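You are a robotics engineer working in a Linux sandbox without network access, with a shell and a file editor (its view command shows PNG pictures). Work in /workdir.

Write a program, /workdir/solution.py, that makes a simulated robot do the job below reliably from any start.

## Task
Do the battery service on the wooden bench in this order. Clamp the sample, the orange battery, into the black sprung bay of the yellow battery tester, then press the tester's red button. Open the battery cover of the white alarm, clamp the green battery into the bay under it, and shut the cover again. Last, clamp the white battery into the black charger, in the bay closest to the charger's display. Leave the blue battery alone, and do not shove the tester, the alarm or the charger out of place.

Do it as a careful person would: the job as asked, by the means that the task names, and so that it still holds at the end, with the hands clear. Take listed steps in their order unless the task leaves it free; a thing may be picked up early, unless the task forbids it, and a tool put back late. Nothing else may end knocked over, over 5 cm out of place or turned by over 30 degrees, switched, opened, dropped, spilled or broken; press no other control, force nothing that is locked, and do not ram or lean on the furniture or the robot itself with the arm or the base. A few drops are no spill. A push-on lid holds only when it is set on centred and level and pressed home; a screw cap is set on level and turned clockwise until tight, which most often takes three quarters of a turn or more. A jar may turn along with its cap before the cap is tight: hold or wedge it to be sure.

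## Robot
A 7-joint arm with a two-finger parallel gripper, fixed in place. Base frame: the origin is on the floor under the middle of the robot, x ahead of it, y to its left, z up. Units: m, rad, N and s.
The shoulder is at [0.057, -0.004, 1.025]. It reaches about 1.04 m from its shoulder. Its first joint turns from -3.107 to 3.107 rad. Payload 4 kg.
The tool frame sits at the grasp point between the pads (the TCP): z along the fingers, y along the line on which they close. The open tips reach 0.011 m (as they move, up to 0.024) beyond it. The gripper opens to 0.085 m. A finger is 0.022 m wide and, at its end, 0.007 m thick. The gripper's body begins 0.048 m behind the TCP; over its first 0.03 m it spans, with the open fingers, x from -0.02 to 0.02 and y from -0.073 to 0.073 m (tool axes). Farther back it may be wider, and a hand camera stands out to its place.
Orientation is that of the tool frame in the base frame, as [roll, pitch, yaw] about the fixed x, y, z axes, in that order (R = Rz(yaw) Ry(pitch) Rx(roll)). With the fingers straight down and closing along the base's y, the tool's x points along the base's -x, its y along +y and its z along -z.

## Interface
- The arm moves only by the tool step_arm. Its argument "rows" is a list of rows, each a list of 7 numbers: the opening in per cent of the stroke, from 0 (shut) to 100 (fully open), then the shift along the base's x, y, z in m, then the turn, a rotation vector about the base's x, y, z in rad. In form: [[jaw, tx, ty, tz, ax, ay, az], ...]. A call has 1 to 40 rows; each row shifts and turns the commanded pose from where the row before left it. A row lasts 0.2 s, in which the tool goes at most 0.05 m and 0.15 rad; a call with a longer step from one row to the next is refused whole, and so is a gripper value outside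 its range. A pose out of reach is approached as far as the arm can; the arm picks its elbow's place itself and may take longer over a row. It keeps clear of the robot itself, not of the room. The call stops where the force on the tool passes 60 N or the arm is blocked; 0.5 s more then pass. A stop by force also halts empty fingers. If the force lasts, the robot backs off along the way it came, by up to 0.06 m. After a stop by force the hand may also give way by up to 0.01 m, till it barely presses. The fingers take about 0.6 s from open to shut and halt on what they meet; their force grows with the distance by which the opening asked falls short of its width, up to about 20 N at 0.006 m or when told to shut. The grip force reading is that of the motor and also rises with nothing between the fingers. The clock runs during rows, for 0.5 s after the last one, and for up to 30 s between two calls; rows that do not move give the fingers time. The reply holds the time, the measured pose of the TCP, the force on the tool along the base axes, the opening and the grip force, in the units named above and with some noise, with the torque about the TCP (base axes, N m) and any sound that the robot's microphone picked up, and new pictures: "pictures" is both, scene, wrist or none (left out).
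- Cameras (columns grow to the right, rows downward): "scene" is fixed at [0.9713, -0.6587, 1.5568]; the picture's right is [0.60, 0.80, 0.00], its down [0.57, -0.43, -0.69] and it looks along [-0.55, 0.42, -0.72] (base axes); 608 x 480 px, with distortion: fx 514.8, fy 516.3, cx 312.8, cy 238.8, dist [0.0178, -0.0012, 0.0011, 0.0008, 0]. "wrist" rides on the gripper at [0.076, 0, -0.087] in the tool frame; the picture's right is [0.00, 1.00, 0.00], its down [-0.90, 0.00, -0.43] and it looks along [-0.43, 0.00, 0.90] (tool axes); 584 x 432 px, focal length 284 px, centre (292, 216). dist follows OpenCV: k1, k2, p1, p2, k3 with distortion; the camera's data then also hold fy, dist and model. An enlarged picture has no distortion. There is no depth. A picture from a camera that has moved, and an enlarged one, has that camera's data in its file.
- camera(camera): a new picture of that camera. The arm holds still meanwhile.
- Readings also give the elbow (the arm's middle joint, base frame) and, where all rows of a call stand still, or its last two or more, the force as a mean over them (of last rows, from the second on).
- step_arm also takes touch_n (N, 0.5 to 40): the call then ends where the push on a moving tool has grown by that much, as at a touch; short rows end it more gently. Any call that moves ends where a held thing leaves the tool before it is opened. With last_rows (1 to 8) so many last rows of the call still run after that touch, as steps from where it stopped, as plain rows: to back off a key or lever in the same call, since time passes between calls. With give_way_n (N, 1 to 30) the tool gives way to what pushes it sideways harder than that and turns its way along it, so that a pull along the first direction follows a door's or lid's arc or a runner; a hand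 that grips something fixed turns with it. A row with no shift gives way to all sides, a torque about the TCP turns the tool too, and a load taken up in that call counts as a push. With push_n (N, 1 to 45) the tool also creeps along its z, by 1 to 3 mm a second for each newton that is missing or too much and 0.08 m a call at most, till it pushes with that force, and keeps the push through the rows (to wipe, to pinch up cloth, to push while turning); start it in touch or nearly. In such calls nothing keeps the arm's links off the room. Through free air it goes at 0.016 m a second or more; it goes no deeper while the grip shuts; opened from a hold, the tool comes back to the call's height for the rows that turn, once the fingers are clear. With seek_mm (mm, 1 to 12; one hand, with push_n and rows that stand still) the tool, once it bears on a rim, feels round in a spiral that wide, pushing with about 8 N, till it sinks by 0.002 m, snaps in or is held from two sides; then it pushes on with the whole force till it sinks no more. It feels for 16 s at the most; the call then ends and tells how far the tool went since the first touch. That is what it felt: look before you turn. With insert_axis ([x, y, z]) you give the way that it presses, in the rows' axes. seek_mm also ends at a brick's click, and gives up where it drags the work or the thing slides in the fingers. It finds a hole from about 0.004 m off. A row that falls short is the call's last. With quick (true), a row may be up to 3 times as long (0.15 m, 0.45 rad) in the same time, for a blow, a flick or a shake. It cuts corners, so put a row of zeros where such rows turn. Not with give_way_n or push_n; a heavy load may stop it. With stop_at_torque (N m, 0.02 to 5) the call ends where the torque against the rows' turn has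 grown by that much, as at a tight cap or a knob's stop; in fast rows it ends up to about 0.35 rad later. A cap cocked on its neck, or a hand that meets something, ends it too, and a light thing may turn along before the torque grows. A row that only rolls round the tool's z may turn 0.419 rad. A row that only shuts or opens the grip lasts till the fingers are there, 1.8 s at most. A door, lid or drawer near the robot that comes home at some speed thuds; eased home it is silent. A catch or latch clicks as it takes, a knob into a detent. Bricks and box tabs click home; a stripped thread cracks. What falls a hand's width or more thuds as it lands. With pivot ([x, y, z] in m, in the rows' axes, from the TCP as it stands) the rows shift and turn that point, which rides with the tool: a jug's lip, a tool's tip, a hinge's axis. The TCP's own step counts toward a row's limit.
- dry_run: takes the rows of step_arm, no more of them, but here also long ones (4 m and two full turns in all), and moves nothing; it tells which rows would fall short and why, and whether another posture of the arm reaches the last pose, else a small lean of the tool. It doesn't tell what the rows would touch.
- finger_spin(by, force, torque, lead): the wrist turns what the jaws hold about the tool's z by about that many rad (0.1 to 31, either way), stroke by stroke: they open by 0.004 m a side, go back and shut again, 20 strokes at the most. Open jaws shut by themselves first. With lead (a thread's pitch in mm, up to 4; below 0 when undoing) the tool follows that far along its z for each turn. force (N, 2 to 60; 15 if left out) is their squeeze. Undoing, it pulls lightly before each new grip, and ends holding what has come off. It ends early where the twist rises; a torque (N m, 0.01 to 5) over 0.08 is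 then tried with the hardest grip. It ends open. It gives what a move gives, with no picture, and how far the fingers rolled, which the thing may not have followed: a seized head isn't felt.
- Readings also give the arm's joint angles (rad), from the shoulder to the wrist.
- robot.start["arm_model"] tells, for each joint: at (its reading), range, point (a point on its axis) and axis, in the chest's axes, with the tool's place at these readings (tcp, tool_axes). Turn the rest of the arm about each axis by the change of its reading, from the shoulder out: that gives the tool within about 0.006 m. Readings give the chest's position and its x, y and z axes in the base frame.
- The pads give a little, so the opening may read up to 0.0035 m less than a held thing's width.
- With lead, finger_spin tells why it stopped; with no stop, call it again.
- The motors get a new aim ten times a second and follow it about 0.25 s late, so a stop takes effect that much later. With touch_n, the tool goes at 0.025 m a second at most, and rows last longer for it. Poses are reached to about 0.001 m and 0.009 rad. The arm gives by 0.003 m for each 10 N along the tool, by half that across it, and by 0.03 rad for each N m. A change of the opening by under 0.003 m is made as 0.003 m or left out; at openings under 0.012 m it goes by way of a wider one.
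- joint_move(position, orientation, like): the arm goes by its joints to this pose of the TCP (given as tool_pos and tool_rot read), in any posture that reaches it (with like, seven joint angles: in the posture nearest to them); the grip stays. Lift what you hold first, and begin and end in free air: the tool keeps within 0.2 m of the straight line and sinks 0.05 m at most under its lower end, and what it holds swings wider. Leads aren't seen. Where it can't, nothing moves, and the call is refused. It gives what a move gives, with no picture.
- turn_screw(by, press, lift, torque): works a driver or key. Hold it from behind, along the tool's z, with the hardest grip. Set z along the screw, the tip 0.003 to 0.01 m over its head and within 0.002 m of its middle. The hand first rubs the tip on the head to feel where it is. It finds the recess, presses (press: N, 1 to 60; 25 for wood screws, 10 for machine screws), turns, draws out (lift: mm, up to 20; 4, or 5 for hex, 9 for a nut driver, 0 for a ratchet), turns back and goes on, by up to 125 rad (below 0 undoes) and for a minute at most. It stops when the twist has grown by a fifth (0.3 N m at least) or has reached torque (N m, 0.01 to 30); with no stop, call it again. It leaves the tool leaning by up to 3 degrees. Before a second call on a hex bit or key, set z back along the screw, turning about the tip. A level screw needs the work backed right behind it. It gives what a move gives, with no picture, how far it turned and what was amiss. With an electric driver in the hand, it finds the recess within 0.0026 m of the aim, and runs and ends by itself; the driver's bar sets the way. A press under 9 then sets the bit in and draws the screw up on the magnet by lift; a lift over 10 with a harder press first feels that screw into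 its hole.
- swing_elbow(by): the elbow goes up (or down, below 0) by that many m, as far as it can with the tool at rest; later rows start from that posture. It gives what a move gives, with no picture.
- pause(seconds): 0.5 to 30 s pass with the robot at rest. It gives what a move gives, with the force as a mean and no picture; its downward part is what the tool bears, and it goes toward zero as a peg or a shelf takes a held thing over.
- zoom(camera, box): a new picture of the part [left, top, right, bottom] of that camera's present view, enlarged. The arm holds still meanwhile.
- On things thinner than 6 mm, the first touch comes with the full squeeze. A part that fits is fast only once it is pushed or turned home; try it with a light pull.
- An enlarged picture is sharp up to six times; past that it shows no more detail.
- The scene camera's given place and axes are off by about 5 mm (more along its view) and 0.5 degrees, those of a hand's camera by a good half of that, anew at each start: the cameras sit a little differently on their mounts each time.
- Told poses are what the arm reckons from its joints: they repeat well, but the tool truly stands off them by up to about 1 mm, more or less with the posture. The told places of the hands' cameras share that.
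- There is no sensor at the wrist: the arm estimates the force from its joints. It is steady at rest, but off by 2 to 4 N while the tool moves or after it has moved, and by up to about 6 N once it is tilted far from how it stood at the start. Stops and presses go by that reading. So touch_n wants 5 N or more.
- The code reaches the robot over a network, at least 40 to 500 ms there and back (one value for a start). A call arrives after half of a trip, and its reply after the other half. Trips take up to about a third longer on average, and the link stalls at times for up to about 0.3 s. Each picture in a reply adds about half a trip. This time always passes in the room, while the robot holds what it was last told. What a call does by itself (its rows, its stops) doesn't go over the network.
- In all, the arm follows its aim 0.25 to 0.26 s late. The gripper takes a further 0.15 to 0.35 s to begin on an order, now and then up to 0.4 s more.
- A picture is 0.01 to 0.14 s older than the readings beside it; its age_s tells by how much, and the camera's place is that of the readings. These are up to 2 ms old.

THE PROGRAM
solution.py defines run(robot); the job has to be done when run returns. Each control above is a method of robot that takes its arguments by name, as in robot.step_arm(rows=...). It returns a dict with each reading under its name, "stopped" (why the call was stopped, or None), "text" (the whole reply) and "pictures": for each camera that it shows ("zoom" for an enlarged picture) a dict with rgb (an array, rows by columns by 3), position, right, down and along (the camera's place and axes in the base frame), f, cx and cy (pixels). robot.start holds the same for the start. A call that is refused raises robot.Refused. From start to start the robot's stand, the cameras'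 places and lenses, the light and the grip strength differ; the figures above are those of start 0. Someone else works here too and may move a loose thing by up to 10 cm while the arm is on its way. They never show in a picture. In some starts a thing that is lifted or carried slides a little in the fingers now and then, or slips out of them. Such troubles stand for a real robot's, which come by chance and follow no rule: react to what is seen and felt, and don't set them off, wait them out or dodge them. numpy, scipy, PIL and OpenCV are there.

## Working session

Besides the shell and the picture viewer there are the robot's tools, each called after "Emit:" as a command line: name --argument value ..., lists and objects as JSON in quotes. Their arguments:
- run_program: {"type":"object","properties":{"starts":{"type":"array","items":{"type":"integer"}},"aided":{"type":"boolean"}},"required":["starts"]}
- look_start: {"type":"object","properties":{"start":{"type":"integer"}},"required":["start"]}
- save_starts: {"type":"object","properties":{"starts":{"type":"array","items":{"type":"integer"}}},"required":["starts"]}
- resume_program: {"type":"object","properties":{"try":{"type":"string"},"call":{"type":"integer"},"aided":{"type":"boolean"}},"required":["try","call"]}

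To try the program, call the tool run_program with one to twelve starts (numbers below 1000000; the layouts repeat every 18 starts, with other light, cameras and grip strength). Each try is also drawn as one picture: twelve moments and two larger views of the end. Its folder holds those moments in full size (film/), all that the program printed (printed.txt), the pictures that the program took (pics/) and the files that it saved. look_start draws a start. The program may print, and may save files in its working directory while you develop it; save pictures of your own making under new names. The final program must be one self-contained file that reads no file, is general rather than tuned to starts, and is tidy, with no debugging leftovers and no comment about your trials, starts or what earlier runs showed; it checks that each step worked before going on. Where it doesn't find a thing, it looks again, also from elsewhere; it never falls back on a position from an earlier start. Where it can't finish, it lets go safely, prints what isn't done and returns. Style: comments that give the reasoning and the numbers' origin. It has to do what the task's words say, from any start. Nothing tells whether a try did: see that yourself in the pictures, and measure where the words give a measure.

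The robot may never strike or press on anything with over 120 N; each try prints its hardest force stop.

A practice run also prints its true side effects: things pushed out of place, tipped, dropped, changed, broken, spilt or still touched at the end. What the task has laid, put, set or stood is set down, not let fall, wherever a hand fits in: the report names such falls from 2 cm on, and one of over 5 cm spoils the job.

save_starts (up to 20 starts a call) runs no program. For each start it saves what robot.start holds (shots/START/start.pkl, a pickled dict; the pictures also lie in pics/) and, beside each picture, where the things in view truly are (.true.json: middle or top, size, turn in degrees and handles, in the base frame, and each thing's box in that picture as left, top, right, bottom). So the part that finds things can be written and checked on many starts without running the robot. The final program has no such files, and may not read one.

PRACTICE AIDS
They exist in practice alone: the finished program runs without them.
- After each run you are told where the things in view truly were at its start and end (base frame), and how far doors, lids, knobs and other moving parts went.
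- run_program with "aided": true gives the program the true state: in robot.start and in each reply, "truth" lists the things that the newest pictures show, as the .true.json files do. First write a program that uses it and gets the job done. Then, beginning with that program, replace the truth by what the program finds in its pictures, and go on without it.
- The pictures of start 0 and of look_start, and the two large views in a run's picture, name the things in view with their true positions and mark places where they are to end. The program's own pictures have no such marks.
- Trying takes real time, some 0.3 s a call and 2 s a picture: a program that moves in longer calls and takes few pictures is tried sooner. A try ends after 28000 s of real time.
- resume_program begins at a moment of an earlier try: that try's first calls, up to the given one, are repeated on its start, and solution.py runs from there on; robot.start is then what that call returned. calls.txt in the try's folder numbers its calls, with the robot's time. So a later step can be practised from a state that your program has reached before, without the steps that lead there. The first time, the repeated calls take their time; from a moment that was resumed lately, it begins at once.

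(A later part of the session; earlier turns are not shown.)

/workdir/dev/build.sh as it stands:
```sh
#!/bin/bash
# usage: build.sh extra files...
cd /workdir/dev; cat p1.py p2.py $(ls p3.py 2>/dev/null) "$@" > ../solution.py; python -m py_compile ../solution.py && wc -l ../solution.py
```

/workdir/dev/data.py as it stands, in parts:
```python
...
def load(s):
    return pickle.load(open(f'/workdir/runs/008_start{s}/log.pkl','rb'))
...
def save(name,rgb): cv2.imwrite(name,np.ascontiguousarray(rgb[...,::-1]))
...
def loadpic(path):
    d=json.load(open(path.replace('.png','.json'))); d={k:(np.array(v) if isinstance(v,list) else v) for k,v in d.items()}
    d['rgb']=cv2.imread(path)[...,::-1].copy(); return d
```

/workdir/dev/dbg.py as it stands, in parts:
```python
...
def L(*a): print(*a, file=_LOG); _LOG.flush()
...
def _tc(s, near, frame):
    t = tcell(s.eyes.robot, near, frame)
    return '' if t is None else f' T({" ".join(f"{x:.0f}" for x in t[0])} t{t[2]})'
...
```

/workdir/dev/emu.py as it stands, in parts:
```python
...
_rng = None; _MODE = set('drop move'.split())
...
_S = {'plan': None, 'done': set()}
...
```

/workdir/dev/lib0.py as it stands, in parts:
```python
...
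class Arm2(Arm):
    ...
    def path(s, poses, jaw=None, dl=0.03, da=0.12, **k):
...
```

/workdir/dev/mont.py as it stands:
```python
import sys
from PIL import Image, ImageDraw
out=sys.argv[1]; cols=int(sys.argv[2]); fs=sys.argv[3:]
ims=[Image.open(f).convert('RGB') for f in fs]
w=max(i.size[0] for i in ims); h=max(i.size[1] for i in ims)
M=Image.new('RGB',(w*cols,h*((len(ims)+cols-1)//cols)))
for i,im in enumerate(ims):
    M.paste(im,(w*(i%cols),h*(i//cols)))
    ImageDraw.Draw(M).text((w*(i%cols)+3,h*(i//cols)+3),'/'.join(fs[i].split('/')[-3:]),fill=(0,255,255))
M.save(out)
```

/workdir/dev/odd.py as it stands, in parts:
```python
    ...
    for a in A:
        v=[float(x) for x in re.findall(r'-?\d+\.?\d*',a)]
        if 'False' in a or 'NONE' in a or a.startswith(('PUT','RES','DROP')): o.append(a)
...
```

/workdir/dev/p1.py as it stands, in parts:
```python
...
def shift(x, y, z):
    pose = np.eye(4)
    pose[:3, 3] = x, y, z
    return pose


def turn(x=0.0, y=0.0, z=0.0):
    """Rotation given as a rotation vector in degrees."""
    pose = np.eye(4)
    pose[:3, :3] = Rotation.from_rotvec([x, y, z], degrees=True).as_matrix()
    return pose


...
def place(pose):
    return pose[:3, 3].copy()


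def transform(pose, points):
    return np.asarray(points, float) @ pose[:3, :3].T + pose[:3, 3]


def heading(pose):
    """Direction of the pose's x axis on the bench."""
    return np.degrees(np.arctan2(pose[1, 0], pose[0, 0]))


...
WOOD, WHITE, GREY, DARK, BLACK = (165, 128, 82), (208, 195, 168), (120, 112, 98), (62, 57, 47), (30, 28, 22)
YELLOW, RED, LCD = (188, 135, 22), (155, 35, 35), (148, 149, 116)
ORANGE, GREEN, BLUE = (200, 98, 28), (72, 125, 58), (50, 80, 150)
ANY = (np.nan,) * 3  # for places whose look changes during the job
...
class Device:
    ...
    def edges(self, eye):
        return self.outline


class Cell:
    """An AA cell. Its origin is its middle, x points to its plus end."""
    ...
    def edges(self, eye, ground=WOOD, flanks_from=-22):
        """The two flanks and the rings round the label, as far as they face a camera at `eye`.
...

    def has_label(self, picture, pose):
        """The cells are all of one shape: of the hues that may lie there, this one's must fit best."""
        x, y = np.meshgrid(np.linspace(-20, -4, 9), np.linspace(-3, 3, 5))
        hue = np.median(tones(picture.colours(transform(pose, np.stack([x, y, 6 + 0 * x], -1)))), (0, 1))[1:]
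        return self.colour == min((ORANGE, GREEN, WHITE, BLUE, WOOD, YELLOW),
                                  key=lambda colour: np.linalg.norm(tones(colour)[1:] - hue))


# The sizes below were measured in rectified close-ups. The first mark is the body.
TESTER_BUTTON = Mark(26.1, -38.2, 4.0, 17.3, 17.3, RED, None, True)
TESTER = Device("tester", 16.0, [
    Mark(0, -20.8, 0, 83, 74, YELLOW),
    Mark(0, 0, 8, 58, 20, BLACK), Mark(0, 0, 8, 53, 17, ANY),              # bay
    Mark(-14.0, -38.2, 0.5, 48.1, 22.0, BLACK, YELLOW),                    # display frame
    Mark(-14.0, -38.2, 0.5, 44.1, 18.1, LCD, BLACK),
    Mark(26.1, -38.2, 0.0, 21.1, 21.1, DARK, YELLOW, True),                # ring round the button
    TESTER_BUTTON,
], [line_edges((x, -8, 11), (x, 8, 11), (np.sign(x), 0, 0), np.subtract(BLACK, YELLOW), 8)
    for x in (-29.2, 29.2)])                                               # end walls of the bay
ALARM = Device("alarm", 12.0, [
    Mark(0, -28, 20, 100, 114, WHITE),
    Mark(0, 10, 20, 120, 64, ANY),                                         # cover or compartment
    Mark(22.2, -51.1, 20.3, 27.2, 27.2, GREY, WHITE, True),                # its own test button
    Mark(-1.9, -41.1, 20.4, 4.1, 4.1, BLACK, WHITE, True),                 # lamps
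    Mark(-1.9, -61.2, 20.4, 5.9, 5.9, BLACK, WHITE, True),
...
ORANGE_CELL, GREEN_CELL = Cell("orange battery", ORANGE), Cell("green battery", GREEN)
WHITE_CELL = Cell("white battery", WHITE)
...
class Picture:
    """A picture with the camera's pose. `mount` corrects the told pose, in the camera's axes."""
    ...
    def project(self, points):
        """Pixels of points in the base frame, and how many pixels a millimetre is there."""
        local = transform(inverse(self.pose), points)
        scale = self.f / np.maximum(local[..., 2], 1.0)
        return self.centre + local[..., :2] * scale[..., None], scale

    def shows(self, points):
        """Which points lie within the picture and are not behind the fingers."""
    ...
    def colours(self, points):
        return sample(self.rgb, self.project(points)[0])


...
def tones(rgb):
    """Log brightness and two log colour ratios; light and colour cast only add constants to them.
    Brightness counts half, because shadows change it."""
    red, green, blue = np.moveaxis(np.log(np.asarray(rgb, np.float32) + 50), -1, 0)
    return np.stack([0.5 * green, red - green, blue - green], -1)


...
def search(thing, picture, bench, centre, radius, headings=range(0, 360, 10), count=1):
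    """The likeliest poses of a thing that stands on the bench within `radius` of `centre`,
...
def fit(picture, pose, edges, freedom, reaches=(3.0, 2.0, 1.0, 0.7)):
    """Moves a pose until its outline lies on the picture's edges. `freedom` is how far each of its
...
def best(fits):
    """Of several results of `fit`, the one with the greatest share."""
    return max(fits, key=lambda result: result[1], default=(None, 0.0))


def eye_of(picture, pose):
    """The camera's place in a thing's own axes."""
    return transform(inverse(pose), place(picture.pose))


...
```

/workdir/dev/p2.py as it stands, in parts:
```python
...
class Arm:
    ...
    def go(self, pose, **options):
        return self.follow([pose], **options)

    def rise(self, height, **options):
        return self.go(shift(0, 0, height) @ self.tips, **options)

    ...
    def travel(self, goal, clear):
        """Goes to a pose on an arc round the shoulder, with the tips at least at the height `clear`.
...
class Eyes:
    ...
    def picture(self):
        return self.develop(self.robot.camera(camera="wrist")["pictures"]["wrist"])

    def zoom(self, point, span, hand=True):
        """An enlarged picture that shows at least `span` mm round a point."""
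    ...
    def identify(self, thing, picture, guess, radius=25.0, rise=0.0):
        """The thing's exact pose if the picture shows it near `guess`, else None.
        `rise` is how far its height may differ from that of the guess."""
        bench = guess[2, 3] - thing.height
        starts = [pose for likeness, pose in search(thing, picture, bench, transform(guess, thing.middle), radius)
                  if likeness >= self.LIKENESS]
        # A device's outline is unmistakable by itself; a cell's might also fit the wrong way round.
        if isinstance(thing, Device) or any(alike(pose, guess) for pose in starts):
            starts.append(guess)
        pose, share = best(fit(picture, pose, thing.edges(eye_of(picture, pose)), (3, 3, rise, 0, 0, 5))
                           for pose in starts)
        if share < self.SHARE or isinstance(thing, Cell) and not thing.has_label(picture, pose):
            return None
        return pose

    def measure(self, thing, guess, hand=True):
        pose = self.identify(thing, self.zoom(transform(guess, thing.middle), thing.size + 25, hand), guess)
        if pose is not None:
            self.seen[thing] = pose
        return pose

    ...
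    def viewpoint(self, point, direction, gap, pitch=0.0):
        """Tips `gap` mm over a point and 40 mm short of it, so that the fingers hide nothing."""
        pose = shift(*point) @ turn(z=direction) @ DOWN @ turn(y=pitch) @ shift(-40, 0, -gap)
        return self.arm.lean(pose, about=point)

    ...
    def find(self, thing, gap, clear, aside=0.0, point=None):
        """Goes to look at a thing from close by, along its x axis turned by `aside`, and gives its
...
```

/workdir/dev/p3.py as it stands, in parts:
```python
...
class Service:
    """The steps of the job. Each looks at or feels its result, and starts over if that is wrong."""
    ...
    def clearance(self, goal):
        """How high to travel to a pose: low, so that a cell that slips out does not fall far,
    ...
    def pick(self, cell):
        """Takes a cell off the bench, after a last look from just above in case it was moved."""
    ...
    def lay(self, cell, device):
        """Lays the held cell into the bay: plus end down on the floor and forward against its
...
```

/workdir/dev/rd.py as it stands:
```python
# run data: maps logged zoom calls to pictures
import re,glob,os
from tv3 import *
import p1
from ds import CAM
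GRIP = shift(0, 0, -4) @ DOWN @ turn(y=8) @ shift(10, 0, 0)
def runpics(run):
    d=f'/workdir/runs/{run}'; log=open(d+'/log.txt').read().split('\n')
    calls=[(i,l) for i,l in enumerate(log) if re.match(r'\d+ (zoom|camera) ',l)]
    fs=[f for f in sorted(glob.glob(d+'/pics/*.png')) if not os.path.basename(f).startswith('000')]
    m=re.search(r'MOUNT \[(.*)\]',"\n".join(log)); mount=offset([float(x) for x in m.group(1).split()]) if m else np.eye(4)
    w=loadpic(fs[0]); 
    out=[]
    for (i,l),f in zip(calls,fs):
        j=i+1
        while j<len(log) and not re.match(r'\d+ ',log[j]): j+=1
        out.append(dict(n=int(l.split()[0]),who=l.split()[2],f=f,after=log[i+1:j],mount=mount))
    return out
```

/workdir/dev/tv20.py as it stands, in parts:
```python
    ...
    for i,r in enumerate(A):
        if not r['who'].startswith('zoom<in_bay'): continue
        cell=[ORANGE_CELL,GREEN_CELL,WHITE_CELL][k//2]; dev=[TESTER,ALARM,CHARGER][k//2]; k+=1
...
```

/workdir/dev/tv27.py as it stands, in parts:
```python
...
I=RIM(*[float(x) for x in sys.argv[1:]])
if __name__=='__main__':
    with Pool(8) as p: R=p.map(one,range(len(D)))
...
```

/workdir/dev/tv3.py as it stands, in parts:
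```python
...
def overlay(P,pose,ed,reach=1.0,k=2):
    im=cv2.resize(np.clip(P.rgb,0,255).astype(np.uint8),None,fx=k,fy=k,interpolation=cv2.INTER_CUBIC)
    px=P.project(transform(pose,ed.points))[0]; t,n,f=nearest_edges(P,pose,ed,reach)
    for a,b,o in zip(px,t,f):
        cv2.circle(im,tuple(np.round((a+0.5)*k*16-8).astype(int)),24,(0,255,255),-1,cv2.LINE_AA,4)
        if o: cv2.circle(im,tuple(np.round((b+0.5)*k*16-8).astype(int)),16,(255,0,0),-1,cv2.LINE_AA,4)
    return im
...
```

```bash
cd /workdir/dev; cat > show.py <<'E'
from rd import *
import sys,subprocess
fs=[]
for a in sys.argv[2:]:
    run,ns=a.split(':'); A={r['n']:r for r in runpics(run)}
    fs+=[A[int(n)]['f'] for n in ns.split(',')]
subprocess.run(['python','mont.py','/tmp/a.png',sys.argv[1]]+fs)
E
python show.py 3 023_start25:264,265,267 023_start22:226,229,231
```

```text
(no output)
```

View /tmp/a.png

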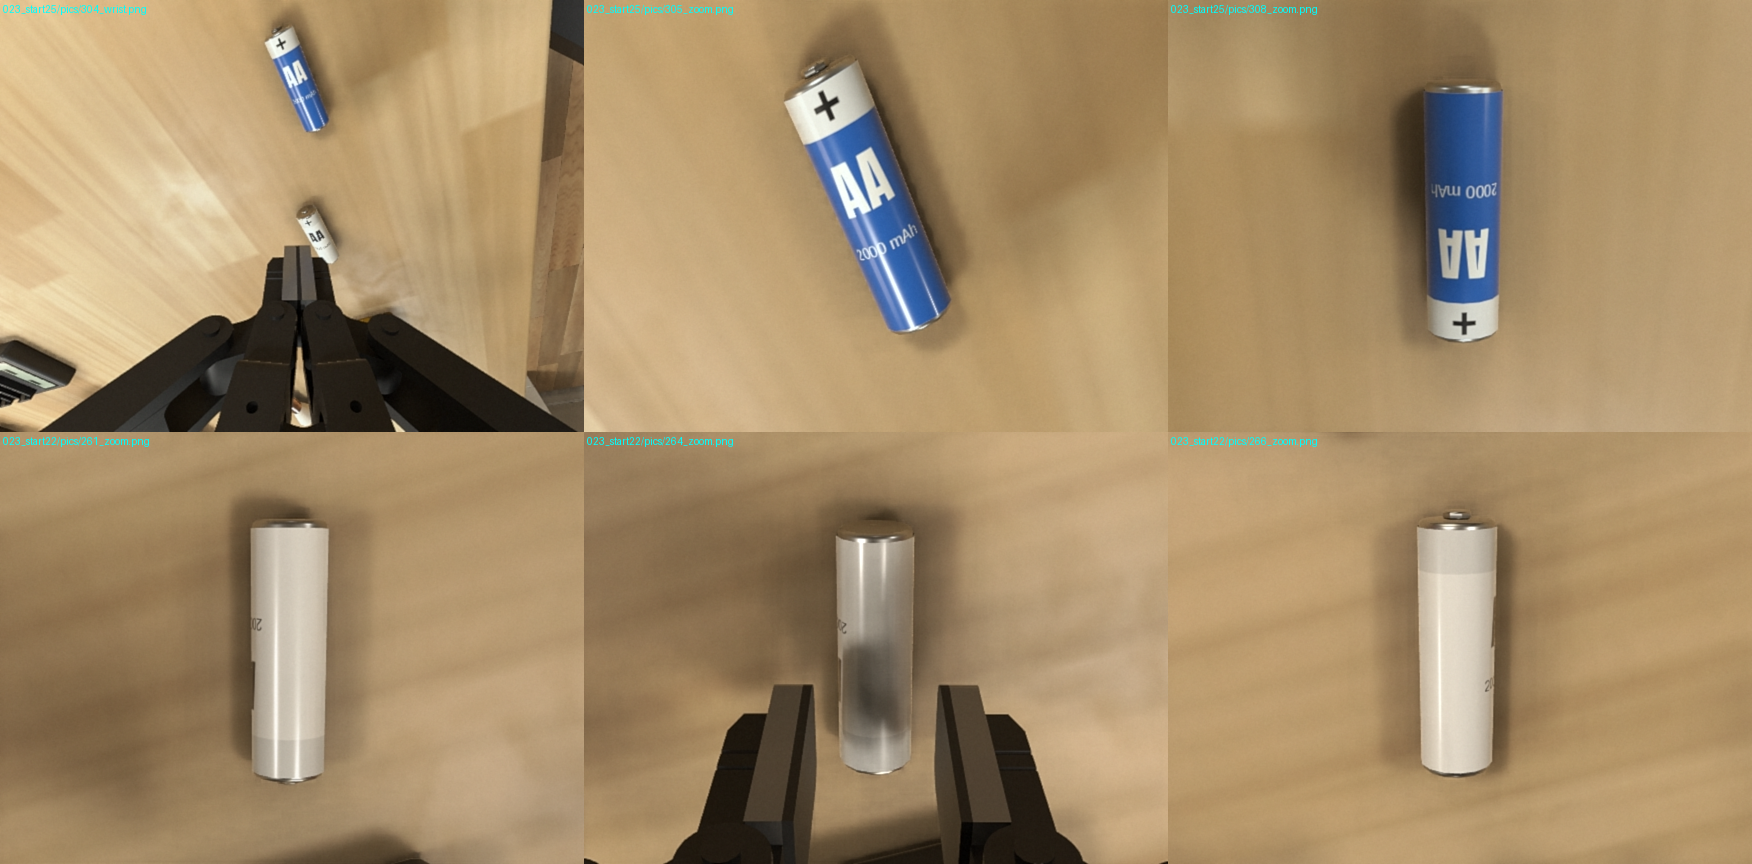

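```bash
cd /workdir/dev; cat > tv28.py <<'E'
# collects every fitted cell in stored runs (picture, pose, truth polarity by ERR or nominal heading)
from rd import *
import pickle,glob,os
from multiprocessing import Pool
C={'orange':ORANGE_CELL,'green':GREEN_CELL,'white':WHITE_CELL}
def probes(P,pose):
    """raw colours on the top of the cell: x from -24..24 by 0.4, ring angle -40..40 about the direction to the eye"""
    eye=eye_of(P,pose); a0=np.arctan2(eye[1],eye[2])
    x,a=np.meshgrid(np.arange(-24,24.01,0.4),a0+np.radians(np.linspace(-40,40,9)))
    return P.colours(transform(pose,np.stack([x,7.2*np.sin(a),7.2*np.cos(a)],-1)))
def one(run):
    out=[]
    for r in runpics(run):
        if not r['who'].startswith('zoom<measure'): continue
        m=re.match(r' +search (\w+) battery',r['after'][0]) if r['after'] else None
        F=[[float(x) for x in re.findall(r'-?\d+\.?\d*',l)] for l in r['after'] if ' fit ' in l]
        if not m or not F: continue
        v=max(F,key=lambda v:v[-1])
        if v[-1]<0.5: continue
        P=Picture(loadpic(r['f']),r['mount']); c=C[m[1]]; p0=shift(*v[:3])@turn(z=v[3])
        pose,q=fit(P,p0,c.edges(eye_of(P,p0)),(3,3,0,0,0,5))
        if q>0.5: out.append(dict(run=run,n=r['n'],who=r['who'],name=m[1],pose=pose,q=q,rgb=probes(P,pose),f=r['f'],err=[l for l in r['after'] if 'ERR' in l],sc=P.project(place(pose))[1]))
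    return out
if __name__=='__main__':
    runs=[os.path.basename(d) for d in sorted(glob.glob('/workdir/runs/02[0-3]_start*'))]
    with Pool(8) as p: R=sum(p.map(one,runs),[])
    pickle.dump(R,open('/tmp/cells.pkl','wb')); print(len(R))
E
python tv28.py; cat > tv29.py <<'E'
from p1 import *
import pickle
R=pickle.load(open('/tmp/cells.pkl','rb')); X=np.arange(-24,24.01,0.4)
def seg(r,a,b): return tones(r['rgb'][:,(X>=min(a,b))&(X<=max(a,b))])
H={'O':ORANGE,'G':GREEN,'W':WHITE,'B':BLUE,'wood':WOOD,'Y':YELLOW}
def hue(t):
    h=np.median(t,(0,1))[1:]; return min(H,key=lambda k:np.linalg.norm(tones(H[k])[1:]-h))
from collections import Counter
print(Counter((r['name'],hue(seg(r,-21,-8)),hue(seg(r,16.5,22)),r['who'].split('<')[2]) for r in R))
def step(r,s): return np.median(seg(r,s*13.4,s*14.6).mean(1)-seg(r,s*16.2,s*17.4).mean(1),0)
for who in('scan','find','pick'):
    W=[r for r in R if r['name']=='white' and r['who'].split('<')[2]==who and hue(seg(r,16.5,22))!='B']
    a=np.array([[step(r,1)[0],step(r,-1)[0]] for r in W]); d=a[:,0]-a[:,1]
    print(who,len(W),np.sort(d*1000).round().astype(int).tolist())
E
python tv29.py
```

```text
336
Counter({('white', 'W', 'W', 'find'): 51, ('green', 'G', 'W', 'scan'): 42, ('white', 'W', 'W', 'scan'): 35, ('green', 'G', 'W', 'find'): 35, ('orange', 'O', 'W', 'find'): 34, ('green', 'G', 'W', 'pick'): 34, ('orange', 'O', 'W', 'pick'): 33, ('orange', 'O', 'W', 'scan'): 32, ('white', 'W', 'W', 'pick'): 32, ('white', 'W', 'B', 'scan'): 5, ('white', 'W', 'B', 'find'): 2, ('orange', 'O', 'O', 'scan'): 1})
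scan 35 [-27, -12, 21, 22, 25, 26, 26, 26, 27, 27, 28, 28, 29, 29, 29, 29, 29, 30, 30, 30, 30, 31, 31, 31, 31, 32, 32, 32, 32, 33, 34, 34, 35, 35, 45]
find 51 [-35, -33, -33, -33, -32, -32, -32, -31, -30, -29, 28, 29, 30, 30, 30, 31, 31, 31, 31, 31, 31, 31, 32, 32, 32, 32, 32, 32, 33, 33, 33, 33, 33, 33, 34, 34, 34, 34, 34, 35, 36, 36, 36, 38, 38, 38, 38, 39, 40, 40, 41]
pick 32 [-143, -82, -54, -45, 60, 64, 70, 70, 72, 72, 74, 76, 76, 76, 77, 79, 81, 84, 84, 86, 86, 88, 94, 95, 95, 96, 96, 97, 100, 106, 111, 113]
```

```bash
cd /workdir/dev; cat >> tv29.py <<'E'
for r in R:
    d=step(r,1)[0]-step(r,-1)[0]
    if (r['name']=='white' and d<0 and r['run']!='023_start22' and hue(seg(r,16.5,22))!='B') or (r['name']=='orange' and hue(seg(r,16.5,22))=='O'): print(r['run'],r['n'],r['who'],r['name'],place(r['pose']).round(),round(heading(r['pose'])),round(r['q'],2),round(d*1000),r['err'])
print([(r['who'].split('<')[2],round(heading(r['pose'])),round(1000*(step(r,1)[0]-step(r,-1)[0]))) for r in R if r['name']=='white' and r['run']=='023_start22'])
E
python tv29.py | tail -n +5
```

```text
020_start17 194 zoom<measure<pick<g white [ 375. -192.  858.] -135 0.7 -143 ['      ERR white battery [3.3 3.2 0.5] -0.3']
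020_start20 190 zoom<measure<pick<g white [ 374. -192.  856.] -135 0.68 -82 ['      ERR white battery [ 2.8  2.9 -0.5] -0.3']
023_start26 42 zoom<measure<scan<find orange [ 451. -269.  857.] -135 0.62 -108 []
023_start27 239 zoom<measure<scan<find white [ 336. -160.  857.] -135 0.93 -12 ['      ERR white battery [ 0.5  0.2 -0.3] -0.1']
[('scan', -135, 31), ('scan', -135, 45), ('find', -135, 34), ('pick', -135, 96), ('scan', 119, -27), ('find', 119, -29), ('pick', -61, -45), ('find', 119, -30), ('find', -61, 36), ('find', 119, -33), ('find', -61, 39), ('find', 119, -32), ('find', -61, 40), ('find', 119, -32), ('find', -61, 32), ('find', -61, 31), ('pick', 119, -54), ('find', -61, 40), ('find', 119, -33), ('find', -61, 38), ('find', 119, -32), ('find', -61, 38), ('find', 119, -31), ('find', -61, 38), ('find', 119, -35), ('find', -61, 41), ('find', 119, -33)]
```

```bash
cd /workdir/dev; python - <<'E'
s=open('p1.py').read()
old=s[s.index('    def has_label(self, picture, pose):'):s.index('# The sizes below were measured')]
new='''    def has_label(self, picture, pose):
        """Whether it is this cell that lies there, and this way round. The cells are all of one
        shape and may have rolled, so only the plain parts of the label are compared."""
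        eye = eye_of(picture, pose)

        def tone(start, end):
            x, angle = np.meshgrid(np.linspace(start, end, 9), np.arctan2(eye[1], eye[2]) + np.linspace(-0.7, 0.7, 9))
            ring = np.stack([x, self.RADIUS * np.sin(angle), self.RADIUS * np.cos(angle)], -1)
            return np.median(tones(picture.colours(transform(pose, ring))), (0, 1))

        def hue(start, end):
            seen = tone(start, end)
            return min((ORANGE, GREEN, WHITE, BLUE, WOOD, YELLOW),
                       key=lambda colour: np.linalg.norm((tones(colour) - seen)[1:]))

        def darkening(end):
            return tone(13.4 * end, 14.6 * end)[0] - tone(16.2 * end, 17.4 * end)[0]

        # On the white cell only the band's shade tells the ends apart: it is darker by 0.03.
        return (hue(-21, -8) == self.colour and hue(16.5, 22) == WHITE
                and (self.colour != WHITE or darkening(1) - darkening(-1) > -0.015))


'''
s=s.replace(old,new)
open('p1.py','w').write(s)
s=open('p2.py').read()
old=s[s.index('        starts = [pose for likeness, pose in search(thing, picture, bench, transform(guess'):s.index('    def measure(')]
new='''        found = search(thing, picture, bench, transform(guess, thing.middle), radius)
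        starts = [guess] + [pose for likeness, pose in found if likeness >= self.LIKENESS]
        if isinstance(thing, Cell):  # its outline also fits the wrong way round
            starts += [pose @ turn(z=180) for pose in starts]
        fits = [fit(picture, pose, thing.edges(eye_of(picture, pose)), (3, 3, rise, 0, 0, 5)) for pose in starts]
        pose, share = best(result for result in fits if isinstance(thing, Device) or thing.has_label(picture, result[0]))
        return pose if share >= self.SHARE else None

'''
s=s.replace(old,new)
open('p2.py','w').write(s)
E
cat > tv30.py <<'E'
from rd import *
import pickle,glob,os
from multiprocessing import Pool
from collections import Counter
LAID, SEATED = shift(0, 0, 12.8) @ turn(y=11), shift(0, 0, Cell.RADIUS)
C={'tester':ORANGE_CELL,'alarm':GREEN_CELL,'charger':WHITE_CELL}
def one(run):
    out=[]; A=runpics(run)
    for i,r in enumerate(A):
        if not r['who'].startswith('zoom<in_bay'): continue
        m=re.match(r' +search (\w+)',A[i-1]['after'][0])
        F=[[float(x) for x in re.findall(r'-?\d+\.?\d*',l)] for l in r['after'] if ' fit ' in l]; v=max(F,key=lambda v:v[-1])
        B=max([[float(x) for x in re.findall(r'-?\d+\.?\d*',l)] for l in A[i-1]['after'] if ' fit ' in l],key=lambda v:v[-1])
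        laid=v[2]-B[2]>10; c=C[m[1]]
        P=Picture(loadpic(r['f']),r['mount']); p0=shift(*v[:3])@turn(z=v[3])@turn(y=11*laid)
        pose,q=fit(P,p0,c.edges(eye_of(P,p0),ANY),(2,2,0,0,0,3),(2,1.2,.7))
        out.append((m[1],laid,q>0.6,c.has_label(P,pose),c.has_label(P,pose@turn(z=180))))
    return out
runs=[os.path.basename(d) for d in sorted(glob.glob('/workdir/runs/02[0-3]_start*'))]
with Pool(8) as p: R=sum(p.map(one,runs),[])
print(Counter(R))
R=pickle.load(open('/tmp/cells.pkl','rb'))
def two(r):
    A={a['n']:a for a in runpics(r['run'])}; P=Picture(loadpic(r['f']),A[r['n']]['mount'])
    return (r['name'],r['who'].split('<')[2],*[''.join(c.name[0] for c in C.values() if c.has_label(P,p)) for p in (r['pose'],r['pose']@turn(z=180))])
with Pool(8) as p: print(Counter(p.map(two,R)))
E
python tv30.py
```

```text
Counter({('alarm', True, True, True, False): 28, ('alarm', False, True, True, False): 28, ('tester', False, True, True, False): 27, ('charger', True, True, np.True_, np.False_): 27, ('tester', True, True, True, False): 26, ('charger', False, True, np.True_, np.False_): 25, ('tester', True, False, True, False): 3, ('tester', False, False, True, False): 2, ('charger', False, False, np.True_, np.False_): 1})
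Counter({('green', 'scan', 'g', ''): 41, ('white', 'find', 'w', ''): 40, ('green', 'find', 'g', ''): 35, ('orange', 'find', 'o', ''): 34, ('green', 'pick', 'g', ''): 34, ('orange', 'pick', 'o', ''): 33, ('orange', 'scan', 'o', ''): 32, ('white', 'scan', 'w', ''): 32, ('white', 'pick', 'w', ''): 28, ('white', 'find', '', 'w'): 10, ('white', 'scan', '', ''): 5, ('white', 'pick', '', 'w'): 4, ('white', 'scan', '', 'w'): 2, ('white', 'find', '', ''): 2, ('white', 'find', 'w', 'w'): 1, ('green', 'scan', 'g', 'g'): 1, ('white', 'scan', 'w', 'w'): 1, ('orange', 'scan', '', ''): 1})
```

```bash
cd /workdir/dev; cat > tv31.py <<'E'
from rd import *
import pickle
from multiprocessing import Pool
C={'orange':ORANGE_CELL,'green':GREEN_CELL,'white':WHITE_CELL}
R=pickle.load(open('/tmp/cells.pkl','rb'))
def two(r):
    A={a['n']:a for a in runpics(r['run'])}; P=Picture(loadpic(r['f']),A[r['n']]['mount']); c=C[r['name']]
    if c.has_label(P,r['pose']) and c.has_label(P,r['pose']@turn(z=180)):
        print(r['run'],r['n'],r['who'],r['q'],place(r['pose']).round(),r['err'])
        return cv2.resize(overlay(P,r['pose'],c.edges(eye_of(P,r['pose'])),1.0),None,fx=.5,fy=.5,interpolation=cv2.INTER_AREA)
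with Pool(8) as p: o=[x for x in p.map(two,R) if x is not None]
save('/tmp/a.png',np.hstack(o))
E
python tv31.py
```

```text
021_start202 20 zoom<measure<scan<survey 0.6153846153846154 [768. -48. 857.] []
```

View /tmp/a.png

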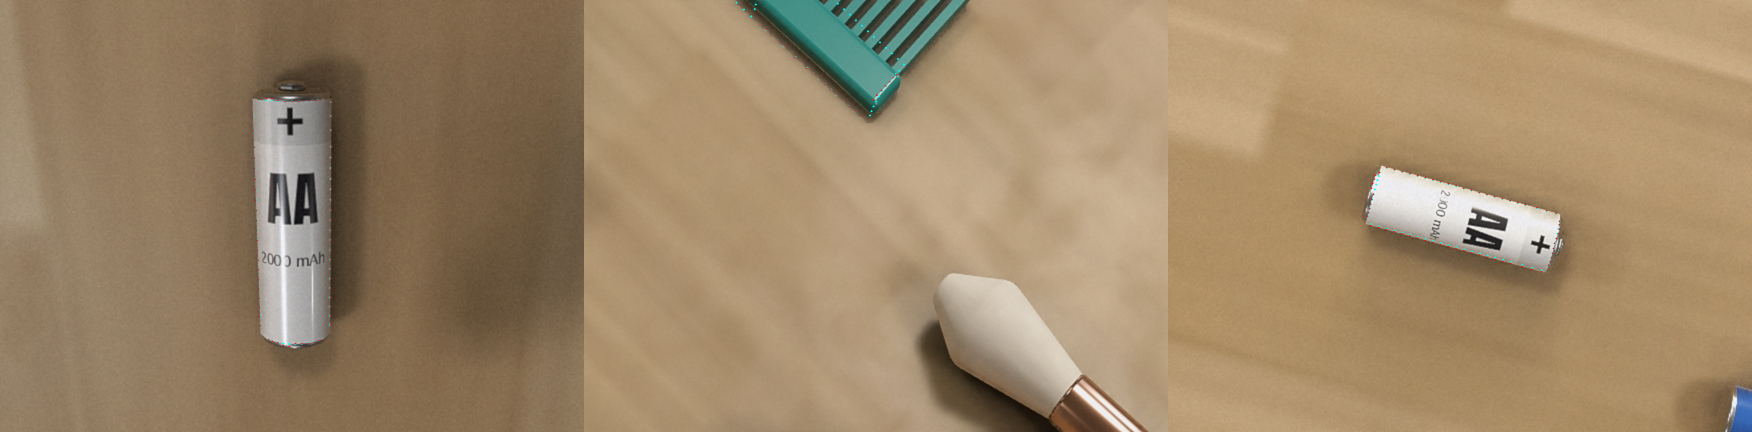

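```bash
cd /workdir/dev; python - <<'E'
s=open('p1.py').read()
old=s[s.index('    def has_label(self, picture, pose):'):s.index('# The sizes below were measured')]
new='''    def has_label(self, picture, pose):
        """Whether it is this cell that lies there, and this way round. The cells are all of one
        shape, and their print may have rolled out of sight."""
        eye = eye_of(picture, pose)

        def between(start, end):
            x, angle = np.meshgrid(np.linspace(start, end, 9), np.arctan2(eye[1], eye[2]) + np.linspace(-0.7, 0.7, 9))
            ring = np.stack([x, self.RADIUS * np.sin(angle), self.RADIUS * np.cos(angle)], -1)
            return tones(picture.colours(transform(pose, ring)))

        def hue(start, end):
            seen = np.median(between(start, end), (0, 1))
            return min((ORANGE, GREEN, WHITE, BLUE, WOOD, YELLOW),
                       key=lambda colour: np.linalg.norm((tones(colour) - seen)[1:]))

        # The band is 0.1 or more brighter than a coloured label, and 0.03 darker than the white one.
        # The same step at the other end is taken off, so that soft shadows cancel.
        step = sum(end * (between(16.2 * end, 21 * end) - between(13.2 * end, 14.6 * end))[..., 0].mean()
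                   for end in (1, -1))
        return (hue(-21, -8) == self.colour and hue(16.5, 22) == WHITE
                and (step < 0 if self.colour == WHITE else step > 0.04))


'''
s=s.replace(old,new)
open('p1.py','w').write(s)
E
cat > tv32.py <<'E'
from rd import *
import pickle,glob,os
from multiprocessing import Pool
def step(picture,pose):
    eye = eye_of(picture, pose)
    def between(start, end):
        x, angle = np.meshgrid(np.linspace(start, end, 9), np.arctan2(eye[1], eye[2]) + np.linspace(-0.7, 0.7, 9))
        return tones(picture.colours(transform(pose, np.stack([x, 7.2* np.sin(angle), 7.2 * np.cos(angle)], -1))))
    return int(1000*sum(end * (between(16.2 * end, 21 * end) - between(13.2 * end, 14.6 * end))[..., 0].mean() for end in (1, -1)))
C={'tester':ORANGE_CELL,'alarm':GREEN_CELL,'charger':WHITE_CELL}
def one(run):
    out=[]; A=runpics(run)
    for i,r in enumerate(A):
        if not r['who'].startswith('zoom<in_bay'): continue
        m=re.match(r' +search (\w+)',A[i-1]['after'][0])
        F=[[float(x) for x in re.findall(r'-?\d+\.?\d*',l)] for l in r['after'] if ' fit ' in l]; v=max(F,key=lambda v:v[-1])
        B=max([[float(x) for x in re.findall(r'-?\d+\.?\d*',l)] for l in A[i-1]['after'] if ' fit ' in l],key=lambda v:v[-1])
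        laid=v[2]-B[2]>10; c=C[m[1]]
        P=Picture(loadpic(r['f']),r['mount']); p0=shift(*v[:3])@turn(z=v[3])@turn(y=11*laid)
        pose,q=fit(P,p0,c.edges(eye_of(P,p0),ANY),(2,2,0,0,0,3))
        out.append((m[1],'bay',step(P,pose)))
    return out
runs=[os.path.basename(d) for d in sorted(glob.glob('/workdir/runs/02[0-3]_start*'))]
def two(r):
    A={a['n']:a for a in runpics(r['run'])}; P=Picture(loadpic(r['f']),A[r['n']]['mount'])
    return (r['name'],r['who'].split('<')[2],step(P,r['pose']))
with Pool(8) as p: R=sum(p.map(one,runs),[])+p.map(two,pickle.load(open('/tmp/cells.pkl','rb')))
for k in sorted({r[:2] for r in R}):
    v=sorted(r[2] for r in R if r[:2]==k); print(k,len(v),v[:4],'..',v[-4:] if k[0]!='white' else v[-19:])
E
python tv32.py
```

```text
('alarm', 'bay') 56 [72, 72, 79, 84] .. [155, 156, 159, 161]
('charger', 'bay') 53 [-113, -105, -102, -101] .. [-41, -39, -28, -27]
('green', 'find') 35 [46, 53, 53, 62] .. [105, 122, 161, 166]
('green', 'pick') 34 [54, 67, 68, 70] .. [96, 98, 150, 161]
('green', 'scan') 42 [-157, -156, -128, -113] .. [132, 155, 158, 164]
('orange', 'find') 34 [85, 100, 110, 113] .. [154, 155, 168, 175]
('orange', 'pick') 33 [5, 23, 29, 33] .. [78, 127, 171, 178]
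('orange', 'scan') 33 [-3, 109, 123, 136] .. [167, 170, 175, 177]
('tester', 'bay') 58 [65, 66, 82, 85] .. [162, 178, 183, 187]
('white', 'find') 53 [-239, -221, -109, -109] .. [-43, -42, -42, -41, -41, -39, -38, -37, -29, 24, 29, 30, 30, 31, 31, 31, 32, 32, 32]
('white', 'pick') 32 [-184, -183, -180, -180] .. [-166, -166, -165, -160, -160, -160, -160, -160, -151, -150, -149, -148, -146, -145, -144, 40, 78, 172, 212]
('white', 'scan') 40 [-264, -243, -237, -226] .. [-88, -87, -87, -86, -86, -86, -85, -85, -84, -84, -84, -82, -78, -75, -73, -68, -67, 19, 58]
```

```bash
cd /workdir/dev; cat > tv33.py <<'E'
exec(open('tv32.py').read().split("C={'tester'")[0])
R=[r for r in pickle.load(open('/tmp/cells.pkl','rb')) if 'scan' in r['who'] and r['name']!='orange']
o=[]
for r in R:
    A={a['n']:a for a in runpics(r['run'])}; P=Picture(loadpic(r['f']),A[r['n']]['mount']); s=step(P,r['pose'])
    if (s<40 if r['name']=='green' else s>0):
        print(r['run'],r['n'],r['name'],s,round(r['q'],2),place(r['pose']).round(),round(heading(r['pose'])),r['err'])
        o.append(cv2.resize(overlay(P,r['pose'],GREEN_CELL.edges(eye_of(P,r['pose'])),1.0),None,fx=.33,fy=.33,interpolation=cv2.INTER_AREA))
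save('/tmp/a.png',np.hstack(o[:5]))
E
python tv33.py
```

```text
021_start101 20 green -156 0.63 [770. -47. 857.] 48 []
021_start202 20 green -128 0.62 [768. -48. 857.] 48 []
021_start505 20 green -113 0.56 [768. -48. 857.] 48 []
022_start64021 20 green -157 0.66 [769. -46. 857.] 49 []
023_start22 223 white 19 0.94 [ 588. -325.  857.] 119 ['      ERR white battery [-0.3  0.7  0.3] 0.2']
023_start27 239 white 58 0.93 [ 336. -160.  857.] -135 ['      ERR white battery [ 0.5  0.2 -0.3] -0.1']
```

View /tmp/a.png

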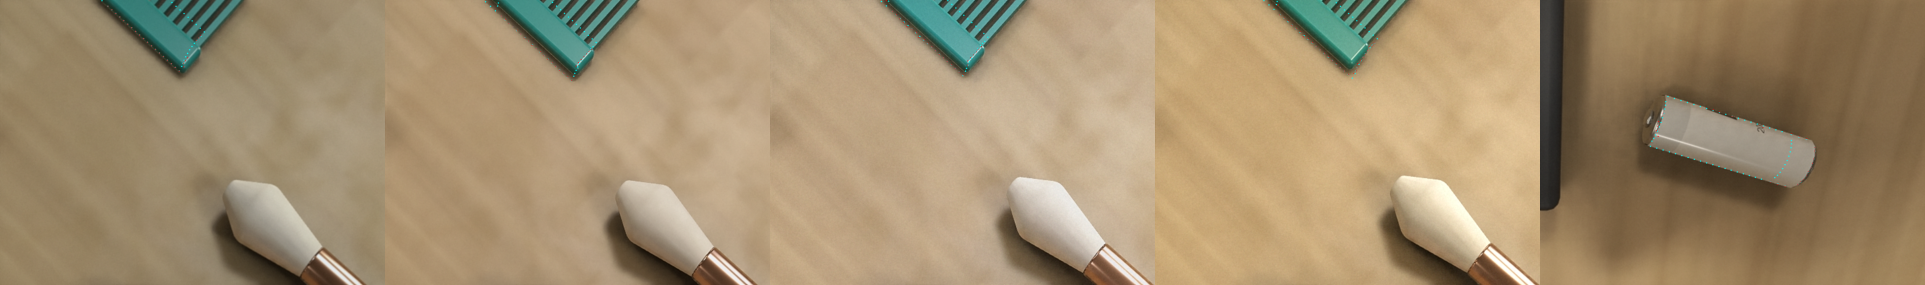

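```bash
cd /workdir/dev; python - <<'E'
s=open('p1.py').read()
old=s[s.index('        # The band is 0.1 or more brighter'):s.index('# The sizes below were measured')]
new='''        # On the white cell only shade tells the ends apart: its band is a tenth darker than its label.
        # The same step at the other end is taken off, so that soft shadows cancel.
        step = sum(end * (between(16.2 * end, 21 * end) - between(13.2 * end, 14.6 * end))[..., 0].mean()
                   for end in (1, -1))
        return (picture.shows(transform(pose, [(-22, 0, 0), (22, 0, 0)])).all()
                and hue(-21, -8) == self.colour and hue(16.5, 22) == WHITE and (self.colour != WHITE or step < 0))


'''
s=s.replace(old,new)
open('p1.py','w').write(s)
E
cat > emu2.py <<'E'

# ================= practice only: drop each cell late in its carry, photograph, go on
def _fit_cell(self, cell, device):
    self.pick(cell)
    _S['plan'] = None
    eyes, arm = self.eyes, self.arm
    bay = eyes.find(device, 30, self.clearance(eyes.seen[device]))
    here = arm.tips
    k = _rng.integers(0, 3)
    if k == 0:    # on the last stretch of the way
        arm.go(shift(*_rng.uniform(-25, 25, 2), 0) @ here)
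        _S['plan'] = 0; arm.go(here, pace=15)
    else:
        _S['plan'] = int(_rng.integers(0, 4) if k == 1 else _rng.integers(3, 9))
        self.lay(cell, device)
    arm.rise(30)
    top = transform(bay, device.middle)
    for aside in (0, 90):
        arm.travel(eyes.viewpoint(top, heading(bay) + aside, 70), eyes.bench + self.HIGH)
        eyes.zoom(top, device.size + 10)
    L('@REST', cell.name, k, _tc(self, top, bay))
_MODE = set()
Service.fit_cell = _fit_cell
Service.press_button = Service.shut_cover = lambda s: None
E
./build.sh dbg.py emu.py emu2.py
```

```text
1252 ../solution.py
```

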